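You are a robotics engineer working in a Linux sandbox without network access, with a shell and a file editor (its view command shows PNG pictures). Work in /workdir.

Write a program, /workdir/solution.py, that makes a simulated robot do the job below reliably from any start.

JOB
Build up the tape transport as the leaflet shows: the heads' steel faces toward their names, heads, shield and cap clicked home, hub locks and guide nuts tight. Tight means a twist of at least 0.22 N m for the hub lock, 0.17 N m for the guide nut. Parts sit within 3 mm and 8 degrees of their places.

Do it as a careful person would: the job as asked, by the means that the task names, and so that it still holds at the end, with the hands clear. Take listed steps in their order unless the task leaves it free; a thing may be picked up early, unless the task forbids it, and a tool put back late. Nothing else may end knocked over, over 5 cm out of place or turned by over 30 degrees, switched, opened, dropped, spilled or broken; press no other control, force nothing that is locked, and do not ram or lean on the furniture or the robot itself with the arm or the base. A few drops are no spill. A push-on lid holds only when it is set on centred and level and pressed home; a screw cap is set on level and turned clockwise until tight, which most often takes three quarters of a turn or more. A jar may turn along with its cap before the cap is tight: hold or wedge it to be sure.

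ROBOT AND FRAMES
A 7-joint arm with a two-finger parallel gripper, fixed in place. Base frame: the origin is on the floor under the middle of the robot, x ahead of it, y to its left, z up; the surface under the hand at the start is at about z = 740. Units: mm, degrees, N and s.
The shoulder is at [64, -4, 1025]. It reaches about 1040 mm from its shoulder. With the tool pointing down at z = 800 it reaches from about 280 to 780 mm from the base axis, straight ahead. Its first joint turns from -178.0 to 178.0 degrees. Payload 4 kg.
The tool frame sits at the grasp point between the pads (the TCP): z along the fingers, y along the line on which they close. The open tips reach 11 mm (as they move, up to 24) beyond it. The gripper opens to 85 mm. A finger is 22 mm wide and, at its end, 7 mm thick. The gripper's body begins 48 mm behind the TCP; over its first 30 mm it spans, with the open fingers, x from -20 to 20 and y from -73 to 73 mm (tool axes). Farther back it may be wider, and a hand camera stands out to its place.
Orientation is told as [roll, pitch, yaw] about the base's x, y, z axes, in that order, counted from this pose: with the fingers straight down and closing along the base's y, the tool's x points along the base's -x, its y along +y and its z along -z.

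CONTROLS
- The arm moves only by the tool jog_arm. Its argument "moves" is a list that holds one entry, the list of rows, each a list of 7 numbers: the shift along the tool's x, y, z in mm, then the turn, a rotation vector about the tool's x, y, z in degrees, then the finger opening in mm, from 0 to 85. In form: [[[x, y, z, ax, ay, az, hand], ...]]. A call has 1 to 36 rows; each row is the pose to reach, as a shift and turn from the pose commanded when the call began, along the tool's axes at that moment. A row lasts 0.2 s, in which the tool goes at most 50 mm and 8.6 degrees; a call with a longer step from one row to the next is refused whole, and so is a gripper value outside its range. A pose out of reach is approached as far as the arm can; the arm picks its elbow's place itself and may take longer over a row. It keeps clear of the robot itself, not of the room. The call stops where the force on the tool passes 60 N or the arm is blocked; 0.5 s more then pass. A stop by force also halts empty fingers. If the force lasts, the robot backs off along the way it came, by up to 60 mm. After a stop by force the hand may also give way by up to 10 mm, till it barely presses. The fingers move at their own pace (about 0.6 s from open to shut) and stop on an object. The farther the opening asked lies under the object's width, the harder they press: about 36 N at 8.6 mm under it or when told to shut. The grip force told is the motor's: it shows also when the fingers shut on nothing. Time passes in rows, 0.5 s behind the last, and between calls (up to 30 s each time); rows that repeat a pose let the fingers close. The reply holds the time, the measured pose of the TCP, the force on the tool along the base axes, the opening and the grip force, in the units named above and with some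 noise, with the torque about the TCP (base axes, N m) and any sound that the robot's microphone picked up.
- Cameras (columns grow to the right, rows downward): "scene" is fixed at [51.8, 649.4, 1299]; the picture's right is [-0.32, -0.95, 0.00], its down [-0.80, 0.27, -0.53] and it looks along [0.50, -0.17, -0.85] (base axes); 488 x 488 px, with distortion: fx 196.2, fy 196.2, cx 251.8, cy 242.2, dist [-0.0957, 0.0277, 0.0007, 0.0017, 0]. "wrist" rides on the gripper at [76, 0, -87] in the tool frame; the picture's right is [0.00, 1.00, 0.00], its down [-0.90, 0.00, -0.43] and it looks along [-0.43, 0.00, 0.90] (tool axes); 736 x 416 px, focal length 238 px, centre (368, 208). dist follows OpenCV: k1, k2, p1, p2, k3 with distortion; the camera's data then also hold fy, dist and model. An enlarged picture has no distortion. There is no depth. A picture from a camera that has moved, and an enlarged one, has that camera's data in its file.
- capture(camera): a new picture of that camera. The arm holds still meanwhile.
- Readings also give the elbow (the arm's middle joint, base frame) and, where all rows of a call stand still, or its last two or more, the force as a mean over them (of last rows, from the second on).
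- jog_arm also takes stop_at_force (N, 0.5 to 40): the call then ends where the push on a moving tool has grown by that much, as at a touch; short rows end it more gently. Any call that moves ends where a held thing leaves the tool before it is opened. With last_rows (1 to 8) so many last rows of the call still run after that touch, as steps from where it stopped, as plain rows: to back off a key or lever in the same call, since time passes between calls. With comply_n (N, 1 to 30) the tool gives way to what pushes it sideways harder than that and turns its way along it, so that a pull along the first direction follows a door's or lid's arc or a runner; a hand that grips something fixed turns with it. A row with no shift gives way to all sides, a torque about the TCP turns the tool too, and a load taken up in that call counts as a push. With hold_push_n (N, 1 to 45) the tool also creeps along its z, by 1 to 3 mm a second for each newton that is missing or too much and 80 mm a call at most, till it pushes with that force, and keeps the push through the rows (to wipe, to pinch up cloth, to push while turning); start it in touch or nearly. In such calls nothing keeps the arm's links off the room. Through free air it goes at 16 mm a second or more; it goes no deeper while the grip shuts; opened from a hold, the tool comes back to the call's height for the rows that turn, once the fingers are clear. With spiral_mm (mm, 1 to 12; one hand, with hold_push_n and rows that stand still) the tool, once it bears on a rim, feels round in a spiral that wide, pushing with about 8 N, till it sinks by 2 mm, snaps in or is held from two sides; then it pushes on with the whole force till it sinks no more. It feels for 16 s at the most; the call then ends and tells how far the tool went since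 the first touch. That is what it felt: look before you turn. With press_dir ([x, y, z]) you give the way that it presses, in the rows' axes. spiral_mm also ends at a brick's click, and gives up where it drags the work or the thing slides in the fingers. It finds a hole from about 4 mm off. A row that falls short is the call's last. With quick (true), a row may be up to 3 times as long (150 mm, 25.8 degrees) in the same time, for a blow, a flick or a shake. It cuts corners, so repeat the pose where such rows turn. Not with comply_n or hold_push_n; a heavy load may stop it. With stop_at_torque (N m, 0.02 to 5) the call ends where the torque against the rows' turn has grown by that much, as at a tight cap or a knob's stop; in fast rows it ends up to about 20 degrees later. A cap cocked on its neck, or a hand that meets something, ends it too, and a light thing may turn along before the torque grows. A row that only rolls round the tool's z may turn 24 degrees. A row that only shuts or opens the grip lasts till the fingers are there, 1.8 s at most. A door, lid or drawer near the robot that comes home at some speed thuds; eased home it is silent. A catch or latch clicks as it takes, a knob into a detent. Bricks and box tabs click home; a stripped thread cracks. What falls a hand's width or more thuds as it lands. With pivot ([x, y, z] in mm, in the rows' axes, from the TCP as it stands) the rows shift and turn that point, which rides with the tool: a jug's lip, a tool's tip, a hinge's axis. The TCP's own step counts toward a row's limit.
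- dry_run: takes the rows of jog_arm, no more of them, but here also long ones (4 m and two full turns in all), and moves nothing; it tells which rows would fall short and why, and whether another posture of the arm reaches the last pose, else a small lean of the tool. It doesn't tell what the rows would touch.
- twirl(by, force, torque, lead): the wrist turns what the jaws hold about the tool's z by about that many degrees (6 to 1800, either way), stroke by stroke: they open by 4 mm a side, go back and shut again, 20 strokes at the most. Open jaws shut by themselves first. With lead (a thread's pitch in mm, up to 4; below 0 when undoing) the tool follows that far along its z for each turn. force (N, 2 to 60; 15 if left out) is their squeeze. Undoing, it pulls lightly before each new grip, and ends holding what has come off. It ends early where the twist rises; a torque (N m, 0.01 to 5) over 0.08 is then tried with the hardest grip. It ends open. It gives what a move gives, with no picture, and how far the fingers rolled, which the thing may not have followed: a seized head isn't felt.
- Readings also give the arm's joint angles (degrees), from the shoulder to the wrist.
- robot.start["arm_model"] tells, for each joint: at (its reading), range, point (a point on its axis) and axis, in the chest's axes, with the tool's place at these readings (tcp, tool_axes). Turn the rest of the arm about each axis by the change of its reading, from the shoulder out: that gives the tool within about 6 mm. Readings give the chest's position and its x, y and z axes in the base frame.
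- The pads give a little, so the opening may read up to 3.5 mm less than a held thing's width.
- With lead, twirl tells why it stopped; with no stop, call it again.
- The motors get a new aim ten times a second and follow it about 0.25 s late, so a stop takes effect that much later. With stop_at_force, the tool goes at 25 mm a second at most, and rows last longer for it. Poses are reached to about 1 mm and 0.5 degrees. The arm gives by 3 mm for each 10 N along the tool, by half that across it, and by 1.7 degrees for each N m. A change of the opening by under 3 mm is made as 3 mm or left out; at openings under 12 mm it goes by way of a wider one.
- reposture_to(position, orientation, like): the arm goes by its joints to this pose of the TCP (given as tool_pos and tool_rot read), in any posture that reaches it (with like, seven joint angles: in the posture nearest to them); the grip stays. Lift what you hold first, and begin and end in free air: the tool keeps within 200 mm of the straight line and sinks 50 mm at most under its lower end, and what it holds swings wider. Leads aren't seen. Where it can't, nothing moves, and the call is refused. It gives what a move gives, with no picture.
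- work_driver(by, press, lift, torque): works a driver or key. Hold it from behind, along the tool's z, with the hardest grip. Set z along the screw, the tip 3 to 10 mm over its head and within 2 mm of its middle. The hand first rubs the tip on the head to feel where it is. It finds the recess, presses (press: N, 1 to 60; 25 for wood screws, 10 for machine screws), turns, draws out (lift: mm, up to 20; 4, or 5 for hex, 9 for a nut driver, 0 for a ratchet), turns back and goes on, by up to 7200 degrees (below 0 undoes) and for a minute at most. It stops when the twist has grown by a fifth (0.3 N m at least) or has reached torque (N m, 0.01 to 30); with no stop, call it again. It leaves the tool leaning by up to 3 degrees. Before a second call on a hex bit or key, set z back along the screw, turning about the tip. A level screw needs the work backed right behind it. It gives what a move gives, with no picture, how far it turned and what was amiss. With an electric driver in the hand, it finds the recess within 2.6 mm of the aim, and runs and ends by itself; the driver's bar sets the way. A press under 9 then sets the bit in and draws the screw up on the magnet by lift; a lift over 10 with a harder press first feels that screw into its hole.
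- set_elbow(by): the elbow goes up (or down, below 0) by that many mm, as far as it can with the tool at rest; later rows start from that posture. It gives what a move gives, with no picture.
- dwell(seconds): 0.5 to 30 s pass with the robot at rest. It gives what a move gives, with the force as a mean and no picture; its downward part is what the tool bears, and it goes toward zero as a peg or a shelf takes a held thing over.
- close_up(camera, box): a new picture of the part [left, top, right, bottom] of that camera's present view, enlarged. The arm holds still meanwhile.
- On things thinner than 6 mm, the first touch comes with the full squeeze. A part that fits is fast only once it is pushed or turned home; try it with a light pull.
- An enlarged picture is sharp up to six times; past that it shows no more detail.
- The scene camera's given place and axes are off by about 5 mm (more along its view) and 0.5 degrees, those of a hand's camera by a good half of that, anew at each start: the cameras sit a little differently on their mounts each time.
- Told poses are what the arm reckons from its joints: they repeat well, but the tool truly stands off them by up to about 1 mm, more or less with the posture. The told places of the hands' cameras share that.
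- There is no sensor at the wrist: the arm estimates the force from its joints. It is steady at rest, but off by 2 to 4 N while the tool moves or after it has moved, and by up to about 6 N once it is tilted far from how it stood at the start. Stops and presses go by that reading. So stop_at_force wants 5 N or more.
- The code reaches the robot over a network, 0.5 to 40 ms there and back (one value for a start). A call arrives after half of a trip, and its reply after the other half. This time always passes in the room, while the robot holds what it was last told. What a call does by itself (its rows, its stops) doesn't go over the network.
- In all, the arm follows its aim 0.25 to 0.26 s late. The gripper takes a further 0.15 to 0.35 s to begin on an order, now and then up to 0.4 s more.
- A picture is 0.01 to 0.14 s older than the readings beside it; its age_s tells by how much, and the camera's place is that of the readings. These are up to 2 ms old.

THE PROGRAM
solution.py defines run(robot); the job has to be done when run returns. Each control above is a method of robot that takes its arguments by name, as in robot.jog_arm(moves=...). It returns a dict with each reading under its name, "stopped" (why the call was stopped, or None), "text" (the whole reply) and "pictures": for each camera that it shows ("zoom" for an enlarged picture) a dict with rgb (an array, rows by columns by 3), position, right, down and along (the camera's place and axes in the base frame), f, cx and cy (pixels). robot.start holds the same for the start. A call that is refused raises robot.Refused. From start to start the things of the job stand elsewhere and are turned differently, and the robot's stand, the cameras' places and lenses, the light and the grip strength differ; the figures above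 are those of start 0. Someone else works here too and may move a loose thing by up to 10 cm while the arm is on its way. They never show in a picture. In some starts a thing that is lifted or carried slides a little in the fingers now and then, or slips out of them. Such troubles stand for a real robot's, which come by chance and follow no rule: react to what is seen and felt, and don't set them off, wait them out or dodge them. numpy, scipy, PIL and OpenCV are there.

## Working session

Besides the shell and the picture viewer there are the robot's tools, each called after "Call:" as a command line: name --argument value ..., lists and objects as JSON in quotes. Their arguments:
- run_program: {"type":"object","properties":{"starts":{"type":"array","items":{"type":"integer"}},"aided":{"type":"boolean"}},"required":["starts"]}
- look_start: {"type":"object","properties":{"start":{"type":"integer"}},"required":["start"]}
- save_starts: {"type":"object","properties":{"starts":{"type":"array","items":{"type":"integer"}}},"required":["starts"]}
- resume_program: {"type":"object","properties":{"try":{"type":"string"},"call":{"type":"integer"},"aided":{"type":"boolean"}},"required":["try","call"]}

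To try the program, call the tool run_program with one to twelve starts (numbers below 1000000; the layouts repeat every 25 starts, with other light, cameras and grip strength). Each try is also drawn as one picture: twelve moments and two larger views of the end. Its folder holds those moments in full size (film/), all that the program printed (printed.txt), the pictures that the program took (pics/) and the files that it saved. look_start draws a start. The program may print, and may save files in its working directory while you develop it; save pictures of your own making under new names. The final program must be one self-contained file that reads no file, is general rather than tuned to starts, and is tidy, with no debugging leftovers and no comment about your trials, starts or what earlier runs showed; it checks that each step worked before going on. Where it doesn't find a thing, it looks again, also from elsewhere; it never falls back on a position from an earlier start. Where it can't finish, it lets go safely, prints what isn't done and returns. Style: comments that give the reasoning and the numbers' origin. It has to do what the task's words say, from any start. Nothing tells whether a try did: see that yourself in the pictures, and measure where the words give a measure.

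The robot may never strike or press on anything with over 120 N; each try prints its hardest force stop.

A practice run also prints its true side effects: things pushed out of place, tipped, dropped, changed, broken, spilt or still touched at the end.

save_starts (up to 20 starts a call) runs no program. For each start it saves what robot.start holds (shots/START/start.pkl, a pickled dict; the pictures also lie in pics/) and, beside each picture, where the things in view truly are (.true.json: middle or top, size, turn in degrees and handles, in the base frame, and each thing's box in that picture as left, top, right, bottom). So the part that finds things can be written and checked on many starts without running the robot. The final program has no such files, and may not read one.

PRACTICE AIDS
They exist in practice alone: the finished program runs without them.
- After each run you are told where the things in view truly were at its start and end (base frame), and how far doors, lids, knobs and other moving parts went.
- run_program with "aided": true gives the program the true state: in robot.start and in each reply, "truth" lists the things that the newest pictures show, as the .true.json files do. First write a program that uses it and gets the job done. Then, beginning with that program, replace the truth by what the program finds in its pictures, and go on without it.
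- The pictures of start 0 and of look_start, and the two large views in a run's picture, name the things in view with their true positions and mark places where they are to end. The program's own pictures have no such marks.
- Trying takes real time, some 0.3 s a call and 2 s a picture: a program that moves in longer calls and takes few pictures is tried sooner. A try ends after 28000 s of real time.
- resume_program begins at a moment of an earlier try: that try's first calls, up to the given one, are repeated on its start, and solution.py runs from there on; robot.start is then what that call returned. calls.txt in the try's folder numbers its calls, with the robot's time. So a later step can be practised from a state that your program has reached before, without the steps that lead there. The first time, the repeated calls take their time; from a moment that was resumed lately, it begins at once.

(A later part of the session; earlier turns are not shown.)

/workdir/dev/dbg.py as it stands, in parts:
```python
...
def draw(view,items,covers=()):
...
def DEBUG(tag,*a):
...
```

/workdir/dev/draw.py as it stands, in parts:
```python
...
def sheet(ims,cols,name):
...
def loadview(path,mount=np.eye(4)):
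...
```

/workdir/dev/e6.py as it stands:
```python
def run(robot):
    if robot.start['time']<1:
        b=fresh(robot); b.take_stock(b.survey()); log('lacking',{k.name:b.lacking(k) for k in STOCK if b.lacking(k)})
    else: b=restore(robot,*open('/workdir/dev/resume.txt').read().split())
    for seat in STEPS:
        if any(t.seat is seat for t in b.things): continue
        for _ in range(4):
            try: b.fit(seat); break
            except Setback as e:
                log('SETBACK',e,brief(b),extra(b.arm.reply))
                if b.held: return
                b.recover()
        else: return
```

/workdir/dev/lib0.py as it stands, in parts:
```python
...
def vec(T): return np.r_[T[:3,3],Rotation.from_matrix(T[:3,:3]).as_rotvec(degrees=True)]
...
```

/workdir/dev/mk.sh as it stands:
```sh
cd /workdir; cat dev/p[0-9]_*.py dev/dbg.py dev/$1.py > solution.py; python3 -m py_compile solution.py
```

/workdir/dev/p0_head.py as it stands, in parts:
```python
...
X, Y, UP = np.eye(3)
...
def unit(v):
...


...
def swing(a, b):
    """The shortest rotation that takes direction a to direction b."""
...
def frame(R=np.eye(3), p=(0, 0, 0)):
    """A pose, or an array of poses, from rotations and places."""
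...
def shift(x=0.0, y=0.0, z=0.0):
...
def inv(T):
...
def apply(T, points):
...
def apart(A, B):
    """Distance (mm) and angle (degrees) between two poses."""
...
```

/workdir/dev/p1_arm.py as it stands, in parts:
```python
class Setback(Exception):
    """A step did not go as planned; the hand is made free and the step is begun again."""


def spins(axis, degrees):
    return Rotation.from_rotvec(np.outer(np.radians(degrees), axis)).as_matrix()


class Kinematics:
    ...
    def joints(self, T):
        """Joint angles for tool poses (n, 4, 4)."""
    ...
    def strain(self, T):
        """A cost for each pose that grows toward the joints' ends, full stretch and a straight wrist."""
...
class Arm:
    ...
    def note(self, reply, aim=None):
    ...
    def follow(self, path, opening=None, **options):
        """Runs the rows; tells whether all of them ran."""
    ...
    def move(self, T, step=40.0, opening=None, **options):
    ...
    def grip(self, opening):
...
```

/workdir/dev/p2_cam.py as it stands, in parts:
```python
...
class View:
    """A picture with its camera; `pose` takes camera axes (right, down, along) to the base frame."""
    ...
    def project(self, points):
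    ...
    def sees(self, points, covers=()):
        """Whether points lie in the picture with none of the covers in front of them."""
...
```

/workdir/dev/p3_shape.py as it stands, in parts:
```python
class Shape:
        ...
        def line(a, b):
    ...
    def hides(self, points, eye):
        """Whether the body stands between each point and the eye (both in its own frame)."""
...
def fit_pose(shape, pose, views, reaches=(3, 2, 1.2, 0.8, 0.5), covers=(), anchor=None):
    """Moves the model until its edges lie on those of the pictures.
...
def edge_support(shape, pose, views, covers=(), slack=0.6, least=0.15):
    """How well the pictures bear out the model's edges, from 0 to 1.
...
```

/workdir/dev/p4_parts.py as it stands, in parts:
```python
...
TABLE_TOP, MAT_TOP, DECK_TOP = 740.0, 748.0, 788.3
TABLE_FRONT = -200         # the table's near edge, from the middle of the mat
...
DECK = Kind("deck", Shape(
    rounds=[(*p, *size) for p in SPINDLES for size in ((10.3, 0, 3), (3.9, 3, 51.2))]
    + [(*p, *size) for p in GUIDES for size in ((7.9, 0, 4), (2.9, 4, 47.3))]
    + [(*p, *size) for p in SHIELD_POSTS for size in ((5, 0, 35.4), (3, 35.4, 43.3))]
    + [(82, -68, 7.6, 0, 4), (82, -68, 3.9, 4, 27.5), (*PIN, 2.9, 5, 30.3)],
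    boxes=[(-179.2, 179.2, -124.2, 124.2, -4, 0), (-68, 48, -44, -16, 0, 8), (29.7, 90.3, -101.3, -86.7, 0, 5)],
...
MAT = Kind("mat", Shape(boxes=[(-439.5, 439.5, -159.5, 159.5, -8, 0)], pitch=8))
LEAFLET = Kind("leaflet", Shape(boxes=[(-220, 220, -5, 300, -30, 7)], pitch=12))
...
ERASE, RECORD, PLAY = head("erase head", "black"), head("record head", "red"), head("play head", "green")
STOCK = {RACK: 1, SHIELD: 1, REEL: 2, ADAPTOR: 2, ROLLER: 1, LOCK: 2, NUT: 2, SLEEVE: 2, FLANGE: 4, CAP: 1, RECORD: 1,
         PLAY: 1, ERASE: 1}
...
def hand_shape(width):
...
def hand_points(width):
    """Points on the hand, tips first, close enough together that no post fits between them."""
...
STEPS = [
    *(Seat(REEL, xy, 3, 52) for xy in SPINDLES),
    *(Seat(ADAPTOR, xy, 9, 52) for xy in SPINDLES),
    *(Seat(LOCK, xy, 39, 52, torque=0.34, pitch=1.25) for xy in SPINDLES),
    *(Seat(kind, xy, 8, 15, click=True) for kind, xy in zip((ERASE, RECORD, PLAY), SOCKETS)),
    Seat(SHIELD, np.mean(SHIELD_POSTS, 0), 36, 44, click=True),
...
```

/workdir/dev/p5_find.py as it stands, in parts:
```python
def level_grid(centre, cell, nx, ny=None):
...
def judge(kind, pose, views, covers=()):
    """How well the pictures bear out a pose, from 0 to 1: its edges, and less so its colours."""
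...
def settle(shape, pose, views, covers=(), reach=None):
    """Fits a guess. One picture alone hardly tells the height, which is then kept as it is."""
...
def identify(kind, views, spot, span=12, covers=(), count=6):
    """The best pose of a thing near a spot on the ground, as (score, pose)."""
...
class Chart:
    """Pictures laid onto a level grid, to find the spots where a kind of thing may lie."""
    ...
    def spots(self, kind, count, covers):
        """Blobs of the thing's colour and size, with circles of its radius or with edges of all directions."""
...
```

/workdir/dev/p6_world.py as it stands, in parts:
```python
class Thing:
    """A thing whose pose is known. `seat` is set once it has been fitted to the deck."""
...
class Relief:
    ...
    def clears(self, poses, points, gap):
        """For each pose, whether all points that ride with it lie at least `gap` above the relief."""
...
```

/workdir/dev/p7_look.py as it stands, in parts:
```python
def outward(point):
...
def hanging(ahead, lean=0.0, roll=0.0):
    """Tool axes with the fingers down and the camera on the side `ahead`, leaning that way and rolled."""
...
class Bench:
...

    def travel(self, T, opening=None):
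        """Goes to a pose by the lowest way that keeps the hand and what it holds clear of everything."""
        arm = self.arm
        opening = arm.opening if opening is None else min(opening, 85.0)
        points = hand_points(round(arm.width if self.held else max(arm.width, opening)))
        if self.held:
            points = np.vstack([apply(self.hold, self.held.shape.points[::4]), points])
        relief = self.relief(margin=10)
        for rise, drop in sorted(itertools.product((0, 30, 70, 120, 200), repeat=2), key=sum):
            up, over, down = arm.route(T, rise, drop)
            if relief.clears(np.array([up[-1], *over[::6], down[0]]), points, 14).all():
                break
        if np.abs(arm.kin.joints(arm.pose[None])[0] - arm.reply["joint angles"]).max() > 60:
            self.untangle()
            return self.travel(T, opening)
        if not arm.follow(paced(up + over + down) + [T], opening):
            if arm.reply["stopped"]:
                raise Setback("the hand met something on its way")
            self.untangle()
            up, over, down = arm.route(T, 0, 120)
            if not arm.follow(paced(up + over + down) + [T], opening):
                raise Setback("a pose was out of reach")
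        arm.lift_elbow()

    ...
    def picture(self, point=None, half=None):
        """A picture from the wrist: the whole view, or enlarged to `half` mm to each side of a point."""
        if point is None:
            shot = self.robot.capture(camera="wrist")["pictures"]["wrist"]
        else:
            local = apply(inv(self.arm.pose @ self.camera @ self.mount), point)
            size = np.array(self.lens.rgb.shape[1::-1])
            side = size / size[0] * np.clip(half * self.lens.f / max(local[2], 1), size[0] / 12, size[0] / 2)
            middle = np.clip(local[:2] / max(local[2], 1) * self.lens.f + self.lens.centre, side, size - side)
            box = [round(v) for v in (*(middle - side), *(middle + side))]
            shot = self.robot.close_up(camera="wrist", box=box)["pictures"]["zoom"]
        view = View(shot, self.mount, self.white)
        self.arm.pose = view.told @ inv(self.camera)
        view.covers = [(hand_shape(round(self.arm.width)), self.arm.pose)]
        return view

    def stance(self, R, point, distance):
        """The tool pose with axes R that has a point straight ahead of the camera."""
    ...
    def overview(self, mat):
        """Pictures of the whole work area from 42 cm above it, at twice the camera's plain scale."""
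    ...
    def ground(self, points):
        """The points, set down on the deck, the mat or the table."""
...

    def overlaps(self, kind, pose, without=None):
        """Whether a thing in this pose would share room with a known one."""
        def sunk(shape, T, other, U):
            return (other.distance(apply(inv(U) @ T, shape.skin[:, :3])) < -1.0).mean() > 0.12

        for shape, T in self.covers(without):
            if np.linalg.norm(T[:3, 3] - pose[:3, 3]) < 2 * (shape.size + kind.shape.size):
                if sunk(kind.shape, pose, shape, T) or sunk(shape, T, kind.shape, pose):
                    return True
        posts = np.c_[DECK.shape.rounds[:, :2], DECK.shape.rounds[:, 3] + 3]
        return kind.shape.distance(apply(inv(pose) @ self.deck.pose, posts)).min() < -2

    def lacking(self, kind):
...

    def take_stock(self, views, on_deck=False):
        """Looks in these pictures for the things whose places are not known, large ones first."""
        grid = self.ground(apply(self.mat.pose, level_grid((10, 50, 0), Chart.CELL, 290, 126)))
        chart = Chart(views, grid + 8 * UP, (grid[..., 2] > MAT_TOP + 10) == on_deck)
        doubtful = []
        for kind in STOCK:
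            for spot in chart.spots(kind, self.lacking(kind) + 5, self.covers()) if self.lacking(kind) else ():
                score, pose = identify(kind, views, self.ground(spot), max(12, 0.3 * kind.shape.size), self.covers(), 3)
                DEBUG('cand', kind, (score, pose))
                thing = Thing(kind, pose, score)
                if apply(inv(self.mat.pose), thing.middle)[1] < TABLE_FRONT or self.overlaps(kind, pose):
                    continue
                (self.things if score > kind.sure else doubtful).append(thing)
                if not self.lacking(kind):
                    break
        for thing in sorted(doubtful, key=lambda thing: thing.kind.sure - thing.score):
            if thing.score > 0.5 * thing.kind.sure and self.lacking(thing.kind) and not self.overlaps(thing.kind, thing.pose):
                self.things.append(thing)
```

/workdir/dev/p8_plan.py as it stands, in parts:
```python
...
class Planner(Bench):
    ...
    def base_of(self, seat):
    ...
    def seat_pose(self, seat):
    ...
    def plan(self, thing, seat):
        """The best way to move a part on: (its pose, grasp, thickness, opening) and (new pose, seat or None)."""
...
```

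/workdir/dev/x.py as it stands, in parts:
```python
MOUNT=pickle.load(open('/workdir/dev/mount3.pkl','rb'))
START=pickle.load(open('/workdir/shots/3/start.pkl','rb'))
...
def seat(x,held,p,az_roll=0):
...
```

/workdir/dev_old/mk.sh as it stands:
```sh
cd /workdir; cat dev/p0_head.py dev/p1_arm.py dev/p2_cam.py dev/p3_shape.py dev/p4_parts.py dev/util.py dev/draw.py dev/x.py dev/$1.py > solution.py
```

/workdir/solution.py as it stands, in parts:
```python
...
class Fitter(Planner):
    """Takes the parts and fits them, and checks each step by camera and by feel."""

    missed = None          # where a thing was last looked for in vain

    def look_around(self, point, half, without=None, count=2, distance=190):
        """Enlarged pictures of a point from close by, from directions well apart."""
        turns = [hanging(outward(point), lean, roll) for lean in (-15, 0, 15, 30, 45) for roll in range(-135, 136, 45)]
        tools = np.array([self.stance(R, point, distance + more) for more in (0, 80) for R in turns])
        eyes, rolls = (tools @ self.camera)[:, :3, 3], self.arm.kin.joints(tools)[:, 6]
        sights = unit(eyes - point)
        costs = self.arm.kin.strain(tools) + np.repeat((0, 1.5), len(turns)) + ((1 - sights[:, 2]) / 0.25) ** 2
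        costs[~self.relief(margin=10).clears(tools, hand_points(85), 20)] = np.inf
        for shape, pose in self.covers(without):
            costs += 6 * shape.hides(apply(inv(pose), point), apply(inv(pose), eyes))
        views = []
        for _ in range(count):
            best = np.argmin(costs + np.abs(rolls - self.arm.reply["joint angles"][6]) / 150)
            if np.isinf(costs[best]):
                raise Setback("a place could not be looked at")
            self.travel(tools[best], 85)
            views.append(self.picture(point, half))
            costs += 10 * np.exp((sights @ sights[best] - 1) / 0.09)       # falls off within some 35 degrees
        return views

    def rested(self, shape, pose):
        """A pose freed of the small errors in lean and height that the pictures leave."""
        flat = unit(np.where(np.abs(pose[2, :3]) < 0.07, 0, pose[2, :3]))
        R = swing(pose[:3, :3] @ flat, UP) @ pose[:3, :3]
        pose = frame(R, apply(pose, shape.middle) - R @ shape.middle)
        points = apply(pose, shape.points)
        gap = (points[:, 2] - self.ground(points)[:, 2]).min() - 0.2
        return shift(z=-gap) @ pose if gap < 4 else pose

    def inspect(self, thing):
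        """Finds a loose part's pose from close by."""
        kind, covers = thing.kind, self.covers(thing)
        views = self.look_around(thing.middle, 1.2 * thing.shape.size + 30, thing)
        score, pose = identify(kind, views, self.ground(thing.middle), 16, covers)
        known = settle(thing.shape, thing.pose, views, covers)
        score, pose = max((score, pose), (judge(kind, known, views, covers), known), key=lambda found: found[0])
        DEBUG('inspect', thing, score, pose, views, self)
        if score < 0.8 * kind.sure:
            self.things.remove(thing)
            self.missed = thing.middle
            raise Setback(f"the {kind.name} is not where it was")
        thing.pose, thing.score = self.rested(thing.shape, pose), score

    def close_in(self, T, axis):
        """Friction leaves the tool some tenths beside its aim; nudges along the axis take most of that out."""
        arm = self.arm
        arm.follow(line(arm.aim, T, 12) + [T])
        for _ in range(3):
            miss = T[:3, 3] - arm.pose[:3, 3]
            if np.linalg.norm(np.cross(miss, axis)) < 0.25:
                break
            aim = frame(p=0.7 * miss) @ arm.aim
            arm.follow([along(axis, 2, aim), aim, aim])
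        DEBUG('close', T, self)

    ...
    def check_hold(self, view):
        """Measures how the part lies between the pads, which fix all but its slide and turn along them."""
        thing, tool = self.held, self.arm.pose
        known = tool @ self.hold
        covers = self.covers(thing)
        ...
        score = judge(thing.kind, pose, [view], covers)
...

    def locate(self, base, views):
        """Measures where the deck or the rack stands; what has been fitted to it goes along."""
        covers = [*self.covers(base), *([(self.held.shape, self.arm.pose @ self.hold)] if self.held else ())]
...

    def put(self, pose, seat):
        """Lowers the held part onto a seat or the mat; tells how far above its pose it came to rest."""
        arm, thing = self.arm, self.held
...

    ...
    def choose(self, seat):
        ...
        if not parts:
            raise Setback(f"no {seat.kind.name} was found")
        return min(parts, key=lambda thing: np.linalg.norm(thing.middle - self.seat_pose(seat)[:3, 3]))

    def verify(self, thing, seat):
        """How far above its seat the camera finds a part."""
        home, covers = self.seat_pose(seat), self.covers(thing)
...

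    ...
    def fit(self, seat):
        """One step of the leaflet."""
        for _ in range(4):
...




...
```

Call:
resume_program --try "runs/025_start13" --call 186

```text
start 13: the program ran to its end; ended at 572 s after 15 calls; force stops 0; side effects: tr erase is still touched; picture: runs/026_start13/film.png
truly, at the start (base frame, mm): transport deck middle [520.0, 366.0, 794.0], turned -42.0 degrees; reel table middle [382.0, 587.0, 758.0], turned -45.0 degrees; hub adaptor middle [308.0, 688.0, 763.0], turned -102.0 degrees; guide flange middle [307.0, 467.0, 752.0], turned -150.0 degrees; guide flange middle [272.0, 579.0, 752.0], turned -71.0 degrees; guide sleeve middle [133.0, 598.0, 756.0], turned 152.0 degrees; reel table middle [794.0, 265.0, 758.0], turned 43.0 degrees; hub adaptor middle [825.0, 144.0, 763.0], turned -45.0 degrees; guide flange middle [657.0, 127.0, 752.0], turned -174.0 degrees; guide flange middle [914.0, 63.0, 744.0], turned 56.0 degrees; guide sleeve middle [891.0, 178.0, 752.0], turned 137.0 degrees; pinch roller middle [761.0, -24.0, 755.0], turned -178.0 degrees; hub lock middle [113.0, 553.0, 756.0], turned -58.0 degrees; guide nut middle [199.0, 647.0, 754.0], turned -165.0 degrees; hub lock middle [736.0, 177.0, 756.0], turned -15.0 degrees; guide nut middle [822.0, -40.0, 746.0], turned -16.0 degrees
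truly, at the end (base frame, mm): transport deck middle [520.0, 366.0, 794.0], turned -42.0 degrees; reel table middle [491.0, 482.0, 801.0], turned -57.0 degrees; hub adaptor middle [491.0, 482.0, 812.0], turned -129.0 degrees; guide flange middle [307.0, 467.0, 752.0], turned -150.0 degrees; guide flange middle [272.0, 579.0, 752.0], turned -71.0 degrees; guide sleeve middle [133.0, 598.0, 756.0], turned 152.0 degrees; reel table middle [639.0, 348.0, 801.0], turned 46.0 degrees; hub adaptor middle [639.0, 348.0, 812.0], turned -28.0 degrees; guide flange middle [914.0, 63.0, 744.0], turned 56.0 degrees; hub lock middle [490.0, 482.0, 835.0], turned -112.0 degrees; guide nut middle [199.0, 647.0, 754.0], turned -165.0 degrees; hub lock middle [639.0, 348.0, 835.0], turned -8.0 degrees; black erase head middle [256.0, 521.0, 861.0], turned 43.0 degrees; red record head middle [228.0, 355.0, 752.0], turned -149.0 degrees; green play head middle [208.0, 510.0, 758.0], turned 151.0 degrees; head shield middle [619.0, 46.0, 754.0], turned -45.0 degrees
```

```bash
cd /workdir; d=$(ls -d runs/* | tail -1); echo $d; cat $d/log.txt | cut -c1-200
```

```text
runs/026_start13
grip t=558 call=187 F=[ 0.7 -0.1 -1.2] w=23.5  26.1
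up0 t=559 call=189 F=[ 0.5  2.  -3.2] w=23.5  25.8
up1 t=560 call=191 F=[ 1.2  1.4 -3.8] w=23.5  25.9
up2 t=560 call=193 F=[ 2.5  2.4 -3.7] w=23.5  25.7
wait t=564 call=194 F=[ 2.5  2.3 -3.8] w=23.5  25.4
up40 t=565 call=196 F=[ 0.7  2.  -2.8] w=23.5  25.6
up40 t=566 call=198 F=[ 0.2  0.7 -3.6] w=23.5  26.0
wait t=572 call=199 F=[ 0.3  0.6 -3.3] w=23.5  25.5
```

View /workdir/view/a.png

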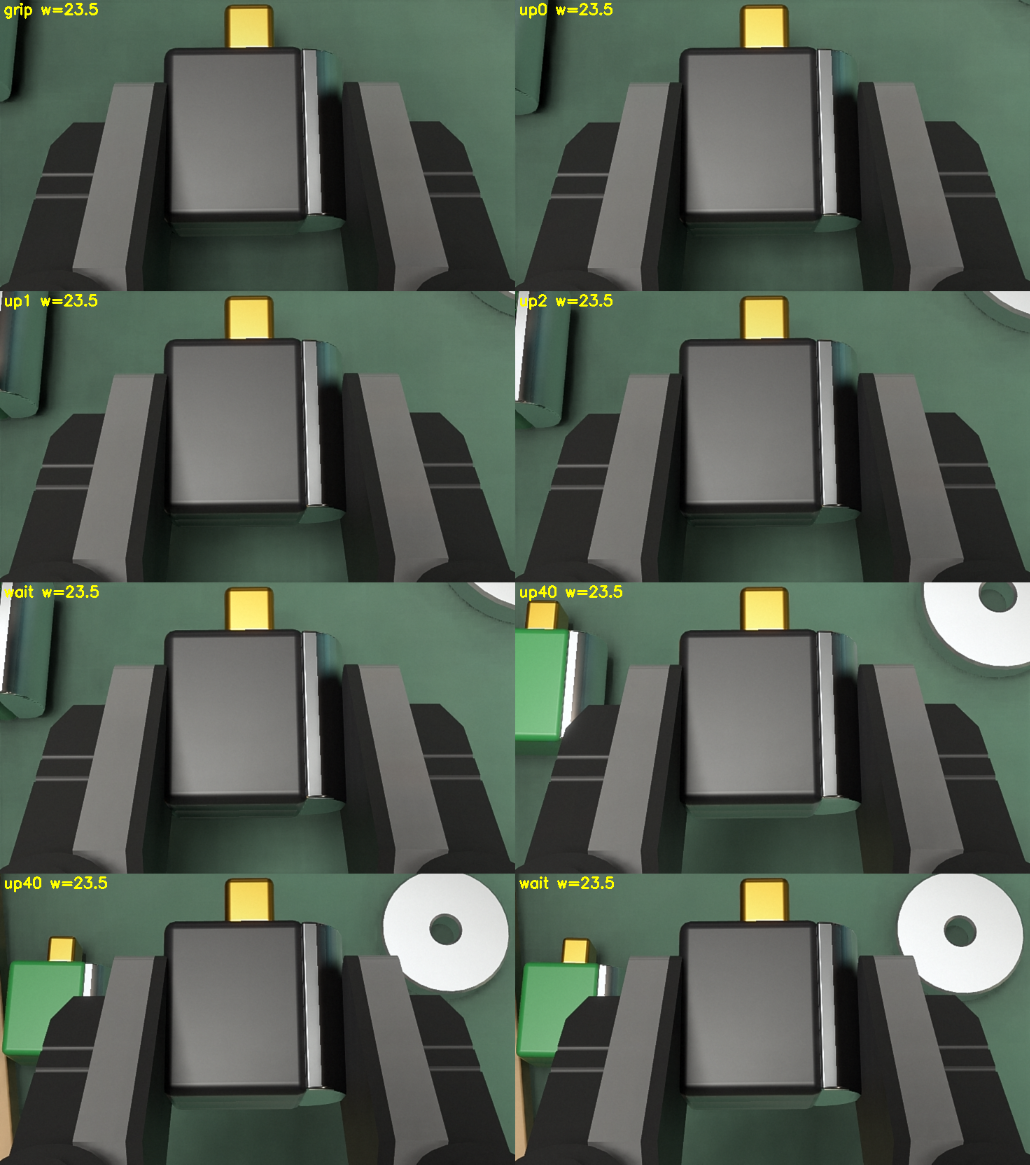

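```bash
cd /workdir; cat > dev/p9_work.py <<'E'
def along(axis, distance, T):
    return frame(p=distance * axis) @ T


class Finder(Planner):
    """Keeps track of the things: looks at them from close by, and searches for those that have moved."""

    def loose(self):
        return [thing for thing in self.things if thing.kind.grips and thing is not self.held
                and not (thing.seat and thing.seat.base is DECK)]

    def look_around(self, point, half, without=None, distance=190):
        """Two enlarged pictures of a point, from directions well apart."""
        turns = [hanging(outward(point), lean, roll) for lean in (-15, 0, 15, 30, 45) for roll in range(-135, 136, 45)]
        tools = np.array([self.stance(R, point, distance + more) for more in (0, 80) for R in turns])
        eyes, rolls = (tools @ self.camera)[:, :3, 3], self.arm.kin.joints(tools)[:, 6]
        sights = unit(eyes - point)
        costs = self.arm.kin.strain(tools) + np.repeat((0, 1.5), len(turns)) + ((1 - sights[:, 2]) / 0.25) ** 2
        costs[~self.relief(margin=10).clears(tools, self.outline(85), 20)] = np.inf
        for shape, pose in self.covers(without):
            costs += 6 * shape.hides(apply(inv(pose), point), apply(inv(pose), eyes))
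        views = []
        for _ in range(2):
            best = np.argmin(costs + np.abs(rolls - self.arm.reply["joint angles"][6]) / 150)
            if np.isinf(costs[best]):
                raise Setback("a place could not be looked at")
            self.travel(tools[best], None if self.held else 85)
            views.append(self.picture(point, half))
            costs += 10 * np.exp((sights @ sights[best] - 1) / 0.09)       # falls off within some 35 degrees
        return views

    def review(self, views, without=None):
        """Corrects the poses of the loose things that all these pictures show, and forgets those that are gone."""
        for thing in self.loose():
            covers, points = self.covers(thing), apply(thing.pose, thing.shape.points[::10])
            if thing is not without and all(view.sees(points, covers).mean() > 0.8 for view in views):
                pose = settle(thing.shape, thing.pose, views, covers, reach=4)
                score = judge(thing.kind, pose, views, covers)
                DEBUG('review', thing.kind.name, round(score, 2), round(thing.score, 2), (pose - thing.pose)[:3, 3])
                if score > 0.8 * thing.kind.sure:
                    thing.pose = self.rested(thing.shape, pose)
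                elif score < 0.4 * thing.kind.sure:
                    self.things.remove(thing)

    def inspect(self, thing):
        """Finds a loose part's pose from close by."""
        kind = thing.kind
        views = self.look_around(thing.middle, thing.shape.size + 65, thing)
        self.review(views, thing)
        covers = self.covers(thing)
        known = settle(thing.shape, thing.pose, views, covers)
        score, pose = max(identify(kind, views, self.ground(thing.middle), 16, covers),
                          (judge(kind, known, views, covers), known), key=lambda found: found[0])
        DEBUG('inspect', thing, score, pose, views, self)
        if score < 0.8 * kind.sure:
            self.things.remove(thing)
            raise Setback(f"the {kind.name} is not where it was", thing.middle)
        thing.pose, thing.score = self.rested(thing.shape, pose), score

    def search_near(self, place):
        views = self.look_around(self.ground(place), 190, distance=300)
        self.review(views)
        self.take_stock(views)

    def search_all(self):
        views, _ = self.overview(self.mat.pose)
        self.things = [thing for thing in self.things if thing not in self.loose()]
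        self.take_stock(views)

    def choose(self, seat):
        """The loose part of the right kind that lies nearest to its seat."""
        if not any(thing.kind is seat.kind for thing in self.loose()):
            self.search_all()
        parts = [thing for thing in self.loose() if thing.kind is seat.kind]
        if not parts:
            raise Setback(f"no {seat.kind.name} was found")
        return min(parts, key=lambda thing: np.linalg.norm(thing.middle - self.seat_pose(seat)[:3, 3]))

    def locate(self, base, views):
        """Measures where the deck or the rack stands; what has been fitted to it goes along."""
        covers = self.covers(base)
        pose = fit_pose(base.shape, base.pose, views, (3, 2, 1.2, 0.8, 0.5), covers,
                        (base.pose, base.pose, (0.3, 0.3, 0.03, 0.0002, 0.0002, 0.002)))
        score = edge_support(base.shape, pose, views, covers, least=0.03)
        DEBUG('locate', base, score, pose, views, covers, self)
        for thing in self.things:
            if thing.seat and thing.seat.base is base.kind:
                thing.pose = pose @ inv(base.pose) @ thing.pose
        base.pose = pose

    def height_on(self, thing, seat):
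        """How far above its seat the camera finds a part."""
        home, covers = self.seat_pose(seat), self.covers(thing)
        views = self.look_around(thing.middle, thing.shape.size + 35, thing)
        found = []
        for height in np.arange(0, seat.depth + 3, 3):
            guess = home @ shift(z=height)
            pose = fit_pose(thing.shape, guess, views, (2, 1.2, 0.7), covers, (guess, guess, (0.3, 0.3, 1, 0.02, 0.02, 0.02)))
            found.append((judge(thing.kind, pose, views, covers), pose))
        score, pose = max(found, key=lambda item: item[0])
        DEBUG('verify', thing, score, home, pose, views, self, [round(s, 2) for s, _ in found])


class Fitter(Finder):
    """Takes the parts and fits them, and checks each step by camera and by feel."""

    thickness = 0.0        # the opening read with the part in the hand

    def close_in(self, T, axis):
        """Friction leaves the tool some tenths beside its aim; nudges along the axis take most of that out."""
        arm = self.arm
        arm.follow(line(arm.aim, T, 12) + [T])
        for _ in range(3):
            miss = T[:3, 3] - arm.pose[:3, 3]
            if np.linalg.norm(np.cross(miss, axis)) < 0.25:
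                break
            aim = frame(p=0.7 * miss) @ arm.aim
            arm.follow([along(axis, 2, aim), aim, aim])
        DEBUG('close', T, self)

    def pick(self, thing, start, grasp, thickness, opening):
        arm, covers, name = self.arm, self.covers(thing), thing.kind.name
        self.travel(shift(z=40) @ start @ grasp, opening)
        view = self.picture(thing.middle, 1.2 * thing.shape.size + 15)
        pose = fit_pose(thing.shape, start, [view], (2.5, 1.5, 0.9, 0.5), covers, (start, np.eye(4), (3, 3, 0.02, 0.002, 0.002, 0.01)))
        score = judge(thing.kind, pose, [view], covers)
        DEBUG('last', thing, score, start, pose, view, self)
        if score < 0.45 * thing.score or apart(pose, start)[0] > 3.5:
            raise Setback(f"the {name} has moved")
        tool = frame(p=(pose - start)[:3, 3]) @ start @ grasp
        if arm.move(shift(z=22) @ tool, 10, stop_at_force=8):
            arm.move(frame(p=(tool - arm.pose)[:3, 3]) @ arm.aim, 2.5, stop_at_force=8)
        DEBUG('down', tool, self)
        if apart(arm.pose, tool)[0] > 3:
            raise Setback(f"the fingers met something beside the {name}", thing.middle)
        arm.grip(max(thickness - 9, 0))
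        DEBUG('grip', thickness, self)
        if abs(arm.width + 1 - thickness) > 3.5:
            arm.grip(opening)
            raise Setback(f"the {name} did not lie right between the fingers")
        x, _, z = apply(inv(arm.pose), tool[:3, 3])
        self.held, self.hold, self.thickness, thing.seat = thing, shift(x=x, z=z) @ inv(grasp), arm.width, None
        arm.move(shift(z=25) @ arm.aim, 6)

    def check_hold(self, view):
        """Measures how the part lies between the pads, which fix all but its slide and turn along them."""
        thing, tool, covers = self.held, self.arm.pose, self.covers()
        known, shown = tool @ self.hold, view.covers.pop()
        pose = fit_pose(thing.shape, known, [view], (2.5, 1.5, 0.9, 0.5), covers, (known, tool, (1, 0.1, 0.02, 0.001, 0.01, 0.002)))
        score = judge(thing.kind, pose, [view], covers)
        DEBUG('hold', thing, score, known, pose, view, self)
        self.hold = inv(tool) @ pose
        view.covers.append((thing.shape, pose))

    def put(self, pose, seat):
        """Lowers the held part onto a seat or the mat; tells how far above its pose it came to rest."""
        arm, thing = self.arm, self.held
        base = self.base_of(seat) if seat else self.mat
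        local, axis, depth = inv(base.pose) @ pose, base.pose[:3, 2], seat.depth if seat else 0
        self.travel(along(axis, depth + 12, pose @ inv(self.hold)))
        middle = apply(arm.pose @ self.hold, thing.shape.middle)
        view = self.picture(middle - 5 * axis, 1.3 * thing.shape.size + 20)
        self.check_hold(view)
        if seat:
            self.locate(base, [view, self.picture(middle - (depth + 12) * axis, 190)])
        tool = base.pose @ local @ inv(self.hold)
        self.close_in(along(axis, depth + 4, tool), axis)
        arm.move(along(axis, -depth - 5.5, arm.aim), 1.3, stop_at_force=7)
        left = axis @ (arm.pose - tool)[:3, 3]
        DEBUG('put', left, tool, self)
        return left

    def let_go(self, seat):
        arm, thing = self.arm, self.held
        thing.pose = self.seat_pose(seat) if seat else self.rested(thing.shape, arm.pose @ self.hold)
        thing.seat, self.held = seat, None
        arm.grip(self.thickness + 8)
        arm.move(shift(z=30 + (seat.depth if seat else 0)) @ arm.aim, 10)

    def press(self, seat):
        arm, axis = self.arm, self.seat_pose(seat)[:3, 2]
        arm.move(along(axis, -16, arm.aim), 0.8, stop_at_force=30)
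        DEBUG('press', seat, self)

    def screw(self, seat):
        for _ in range(3):
            self.arm.note(self.robot.twirl(by=1800, force=20, torque=seat.torque, lead=seat.pitch))
            DEBUG('screw', seat, self)
            if self.arm.reply["stopped"]:
                break

    def recover(self, place):
        """Gets the hand free after a setback, and looks at the place where it happened."""
        arm = self.arm
        if self.held and arm.width < self.thickness - 5:
            self.things.remove(self.held)
            self.held, place = None, arm.pose[:3, 3]
        if self.held:
            raise RuntimeError
        arm.move(shift(z=30) @ arm.aim, 10)
        if place is not None:
            self.search_near(place)

    def fit(self, seat):
        """One step of the leaflet."""
        for _ in range(4):
            thing = self.choose(seat)
            self.inspect(thing)
            taking, (pose, place) = self.plan(thing, seat)
            self.pick(thing, *taking)
            self.put(pose, place)
            if place is seat and seat.click:
                self.press(seat)
            if place is seat and seat.torque:
                self.screw(seat)
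            self.let_go(place)
            if place is seat:
                self.height_on(thing, seat)
                DEBUG('done', thing, self)
                return


E
python3 - <<'E'
p='/workdir/dev/p7_look.py'; s=open(p).read()
s=s.replace('''        points = hand_points(round(arm.width if self.held else max(arm.width, opening)))
        if self.held:
            points = np.vstack([apply(self.hold, self.held.shape.points[::4]), points])
        relief = self.relief(margin=10)
''','''        points, relief = self.outline(max(arm.width, opening)), self.relief(margin=10)
''')
s=s.replace('''    def travel(self, T''','''    def outline(self, opening):
        """Points on the hand at this opening, or on the hand and what it holds."""
        if self.held:
            return np.vstack([apply(self.hold, self.held.shape.points[::4]), hand_points(round(self.arm.width))])
        return hand_points(round(opening))

    def travel(self, T''')
s=s.replace('''        view.covers = [(hand_shape(round(self.arm.width)), self.arm.pose)]
''','''        view.covers = [(hand_shape(round(self.arm.width)), self.arm.pose)]
        if self.held:
            view.covers.append((self.held.shape, self.arm.pose @ self.hold))
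''')
s=s.replace('''    def overlaps(self''','''    def rested(self, shape, pose):
        """A pose freed of the small errors in lean and height that the pictures leave."""
        flat = unit(np.where(np.abs(pose[2, :3]) < 0.07, 0, pose[2, :3]))
        R = swing(pose[:3, :3] @ flat, UP) @ pose[:3, :3]
        pose = frame(R, apply(pose, shape.middle) - R @ shape.middle)
        points = apply(pose, shape.points)
        gap = (points[:, 2] - self.ground(points)[:, 2]).min() - 0.2
        return shift(z=-gap) @ pose if gap < 4 else pose

    def overlaps(self''')
old=s[s.index("    def take_stock"):]
new='''    def take_stock(self, views):
        """Looks in these pictures for the things whose places are not known: large ones first, and on the deck last."""
        grid = self.ground(apply(self.mat.pose, level_grid((10, 50, 0), Chart.CELL, 290, 126)))
        doubtful = []
        for on_deck in (False, True):
            if not any(map(self.lacking, STOCK)):
                return
            chart = Chart(views, grid + 8 * UP, (grid[..., 2] > MAT_TOP + 10) == on_deck)
            for kind in filter(self.lacking, STOCK):
                for spot in chart.spots(kind, self.lacking(kind) + 5, self.covers()):
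                    score, pose = identify(kind, views, self.ground(spot), max(12, 0.3 * kind.shape.size), self.covers(), 3)
                    DEBUG('cand', kind, (score, pose))
                    thing = Thing(kind, self.rested(kind.shape, pose), score)
                    if apply(inv(self.mat.pose), thing.middle)[1] < TABLE_FRONT or self.overlaps(kind, pose):
                        continue
                    (self.things if score > kind.sure else doubtful).append(thing)
                    if not self.lacking(kind):
                        break
        for thing in sorted(doubtful, key=lambda thing: thing.kind.sure - thing.score):
            if thing.score > 0.5 * thing.kind.sure and self.lacking(thing.kind) and not self.overlaps(thing.kind, thing.pose):
                self.things.append(thing)


'''
s=s.replace(old,new)
open(p,'w').write(s)
p='/workdir/dev/p0_head.py'; s=open(p).read()
s=s.replace('''is begun again."""
''','''is begun again."""

    def __init__(self, reason, place=None):
        super().__init__(reason)
        self.place = place        # where a new look may clear the matter up
''')
open(p,'w').write(s)
p='/workdir/dev/e6.py'; s=open(p).read()
s=s.replace("                if b.held: return\n                b.recover()","                b.recover(e.place)")
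open(p,'w').write(s)
E
echo "025_start13 175" > dev/resume.txt; sh dev/mk.sh e6
```

```text
(no output)
```

Call:
resume_program --try "runs/025_start13" --call 175

```text
start 13: the program crashed; ended at 562 s after 12 calls; force stops 0; side effects: none; picture: runs/027_start13/film.png
truly, at the start (base frame, mm): transport deck middle [520.0, 366.0, 794.0], turned -42.0 degrees; reel table middle [382.0, 587.0, 758.0], turned -45.0 degrees; hub adaptor middle [308.0, 688.0, 763.0], turned -102.0 degrees; guide flange middle [307.0, 467.0, 752.0], turned -150.0 degrees; guide flange middle [272.0, 579.0, 752.0], turned -71.0 degrees; guide sleeve middle [133.0, 598.0, 756.0], turned 152.0 degrees; reel table middle [794.0, 265.0, 758.0], turned 43.0 degrees; hub adaptor middle [825.0, 144.0, 763.0], turned -45.0 degrees; guide flange middle [657.0, 127.0, 752.0], turned -174.0 degrees; guide flange middle [914.0, 63.0, 744.0], turned 56.0 degrees; guide sleeve middle [891.0, 178.0, 752.0], turned 137.0 degrees; pinch roller middle [761.0, -24.0, 755.0], turned -178.0 degrees; hub lock middle [113.0, 553.0, 756.0], turned -58.0 degrees; guide nut middle [199.0, 647.0, 754.0], turned -165.0 degrees; hub lock middle [736.0, 177.0, 756.0], turned -15.0 degrees; guide nut middle [822.0, -40.0, 746.0], turned -16.0 degrees
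truly, at the end (base frame, mm): transport deck middle [520.0, 366.0, 794.0], turned -42.0 degrees; reel table middle [491.0, 482.0, 801.0], turned -57.0 degrees; hub adaptor middle [491.0, 482.0, 812.0], turned -129.0 degrees; guide flange middle [307.0, 467.0, 752.0], turned -150.0 degrees; guide flange middle [272.0, 579.0, 752.0], turned -71.0 degrees; guide sleeve middle [133.0, 598.0, 756.0], turned 152.0 degrees; reel table middle [639.0, 348.0, 801.0], turned 46.0 degrees; hub adaptor middle [639.0, 348.0, 812.0], turned -28.0 degrees; guide flange middle [657.0, 127.0, 752.0], turned -174.0 degrees; guide flange middle [914.0, 63.0, 744.0], turned 56.0 degrees; pinch roller middle [761.0, -24.0, 754.0], turned -179.0 degrees; hub lock middle [490.0, 482.0, 835.0], turned -112.0 degrees; guide nut middle [199.0, 647.0, 754.0], turned -165.0 degrees; hub lock middle [639.0, 348.0, 835.0], turned -8.0 degrees; black erase head middle [253.0, 521.0, 758.0], turned 148.0 degrees; red record head middle [228.0, 355.0, 752.0], turned -149.0 degrees
Traceback (most recent call last):
  File "solution.py", line 1636, in run
    try: b.fit(seat); break
         ~~~~~^^^^^^
  File "solution.py", line 1541, in fit
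    self.pick(thing, *taking)
    ~~~~~~~~~^^^^^^^^^^^^^^^^
  File "solution.py", line 1471, in pick
    raise Setback(f"the {name} did not lie right between the fingers")
<run_path>.Setback: the erase head did not lie right between the fingers

During handling of the above exception, another exception occurred:

Traceback (most recent call last):
  File "solution.py", line 1639, in run
    b.recover(e.place)
              ^^^^^^^
AttributeError: 'Setback' object has no attribute 'place'
```

```bash
cd /workdir; d=$(ls -d runs/* | tail -1); echo $d; cat $d/log.txt | cut -c1-180
```

```text
runs/027_start13
  review play head 0.65 0.67 [-0.17  0.13  1.46]
erase head inspect 0.56 (was 0.39) [250.11 525.12 761.54] moved [-0.86 -1.51  4.08] up [-0.04 -1.    0.06] rest -2.6 d001_inspect t=538 call=179 F=[0.5 0.9 0.1] w=85.2 
  plan c=10.6 lean 52/35 t=20 open=35 to rack hold [   3.99   -0.     31.49  105.7  -105.7   -35.88]
  last 0.43 [-1.11  1.08 -0.  ] d002_last
  down [ 1.02  0.06 -0.12 -0.18 -0.5  -0.18] t=560 call=185 F=[0.8 0.9 0.9] w=35.3 
  grip 20 t=561 call=186 F=[1.1 2.6 1.7] w=23.5 
SETBACK the erase head did not lie right between the fingers t=562 call=187 F=[ 1.   1.9 -2.3] w=35.3  
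```

```bash
cd /workdir; python3 - <<'E'
p='/workdir/dev/p1_arm.py'; s=open(p).read()
print('begun again' in s, 'begun again' in open('/workdir/dev/p0_head.py').read())
s=s.replace('''is begun again."""
''','''is begun again."""

    def __init__(self, reason, place=None):
        super().__init__(reason)
        self.place = place        # where a new look may clear the matter up
''')
open(p,'w').write(s)
E
cat >> dev/lib0.py <<'E'
KINDS={k.name:k for k in (*STOCK,DECK,MAT,LEAFLET)}
def load(path):
    """a d###.pkl file -> (bench, views, data)"""
    D=pickle.load(open(path,'rb')); S=D['state']; folder=os.path.dirname(path)
    class R: start=pickle.load(open(folder+'/start.pkl','rb'))
    b=Fitter(R); b.mount,b.white=S['mount'],S['white']
    for name,pose,score,seat in S['things']:
        t=Thing(KINDS[name],pose,score); t.seat=None if seat is None else STEPS[seat]; b.things.append(t)
    b.mat,b.deck,b.leaflet=b.things[:3]
    if S['held'] is not None: b.held,b.hold=b.things[S['held']],S['hold']
    V=[]
    for d in D['views']:
        v=View(dict(d,rgb=cv2.imdecode(d['rgb'],1)),b.mount,b.white); v.covers=[(hand_shape(round(d['w'])),d['hand'])]; V.append(v)
    b.arm.pose=b.arm.aim=D['views'][-1]['hand']; b.arm.width=D['views'][-1]['w']
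    return b,V,D
def near(b,D): return min((t for t in b.things if t.kind.name==D['kind']),key=lambda t:np.linalg.norm(t.pose[:3,3]-D['pose'][:3,3]))
def zoom(v,p,half,n=400,items=(),cov=()):
    c=v.project(p); r=half*v.f/np.linalg.norm(v.pose[:3,3]-p); k=n/2/r
    return cv2.getRectSubPix(draw(v,items,k,cov),(n,n),tuple(map(float,(c+.5)*k)))
E
cat > dev/t2.py <<'E'
exec(open('dev/lib0.py').read())
ims=[]
for f in ('runs/025_start13/d010_inspect.pkl','runs/027_start13/d001_inspect.pkl'):
    b,V,D=load(f); t=near(b,D); g=[x for x in b.things if x.kind is PLAY][0]
    for v in V: ims.append(zoom(v,t.middle,24))
for v in V: ims.append(zoom(v,g.middle,24))
for v in V: ims.append(zoom(v,t.middle,24,items=[(t.shape,D['pose'])]))
sheet(ims,4,'view/a.png')
E
python3 dev/t2.py; ls runs/011_start3 | head -30
```

```text
True False
adap0.pkl
adap0.png
adap1.pkl
adap1.png
adap2.pkl
adap2.png
adap3.pkl
adap3.png
adap4.pkl
adap4.png
adap5.pkl
adap5.png
calls.txt
cap0.pkl
cap0.png
cap1.pkl
cap1.png
cap2.pkl
cap2.png
cap3.pkl
cap3.png
cap4.pkl
cap4.png
cap5.pkl
cap5.png
erase0.pkl
erase0.png
erase1.pkl
erase1.png
erase2.pkl
```

View /workdir/view/a.png

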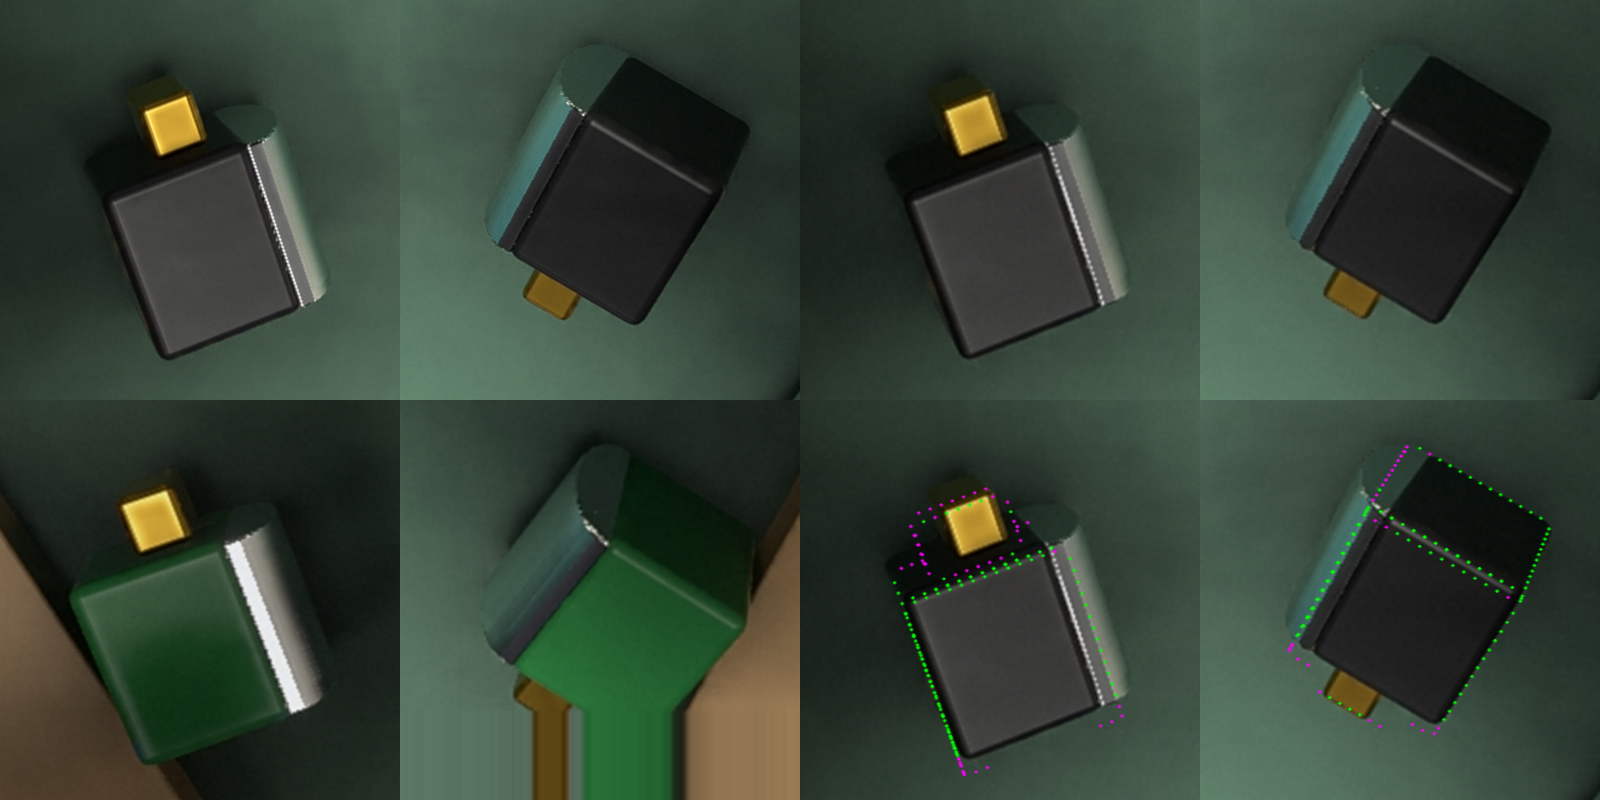

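```bash
cd /workdir; cat > dev/t2.py <<'E'
exec(open('dev/lib0.py').read())
mount=pickle.load(open('dev/mount3.pkl','rb')); mount=mount if isinstance(mount,np.ndarray) else [m for m in mount if np.shape(m)==(4,4)][-1]
names=sorted(set(os.path.basename(f)[:-5] for f in glob.glob('runs/011_start3/*[0-9].pkl'))); print(names)
ims=[]
for nm,kind in (('erase',ERASE),('rec',RECORD),('play',PLAY)):
    nm=[n for n in names if n.startswith(nm)][0]
    V=[loadview(f'runs/011_start3/{nm}{i}.pkl',mount) for i in range(6)]
    A=sum(np.eye(3)-np.outer(v.pose[:3,2],v.pose[:3,2]) for v in V); c=np.linalg.solve(A,sum((np.eye(3)-np.outer(v.pose[:3,2],v.pose[:3,2]))@v.pose[:3,3] for v in V))
    s,T=identify(kind,V,np.r_[c[:2],748],20); print(nm,s,vec(T),T[2,:3])
    pickle.dump(T,open(f'/tmp/{nm}.pkl','wb'))
    for axis,val,(a,b) in ((2,22,(0,1)),(2,0,(0,1)),(0,10,(1,2)),(0,-10,(1,2)),(1,11,(0,2))):
        n=np.eye(3)[axis]*(1 if val>0 else -1); sc=[unit(v.pose[:3,3]-T[:3,3])@T[:3,:3]@n for v in V]; v=V[np.argmax(sc)]
        if max(sc)<0.3: continue
        u,w=np.meshgrid(np.arange(-200,200)*.09,np.arange(-200,200)*.09); P=np.zeros(u.shape+(3,)); P[...,a]=u; P[...,b]=w+(7.5 if b==2 else 0); P[...,axis]=val
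        im=v.plan(v.rgb,apply(T,P))[:,:,::-1].astype(np.float32); im=(255*(im/255)**0.6).astype(np.uint8).copy()
        for g in range(-15,16,5):
            for h in range(-15,26,5): cv2.circle(im,(int(200+g/.09),int(200+(h-(7.5 if b==2 else 0))/.09)),1,(0,0,255) if g*h else (0,255,255),-1)
        cv2.putText(im,f'{nm} {"xyz"[axis]}={val} {max(sc):.2f}',(3,14),0,.5,(0,255,255)); ims.append(im)
sheet(ims,4,'view/a.png')
E
python3 dev/t2.py
```

```text
['adap', 'cap', 'erase', 'flange', 'lock', 'nut', 'pin', 'play', 'rack', 'rec', 'reel', 'roller', 'shield', 'sleeve']
erase 0.5179559894598597 [ 97.77 656.19 758.56 -21.01 -88.1  -20.28] [ 1.   -0.01  0.  ]
rec 0.45341485639360024 [ 99.83 473.04 749.73 102.78 -11.86 138.28] [ 0.96 -0.03  0.29]
play 0.5311693585934393 [232.04 671.93 758.16 -45.52 -82.71 -48.34] [ 1.    0.04 -0.01]
```

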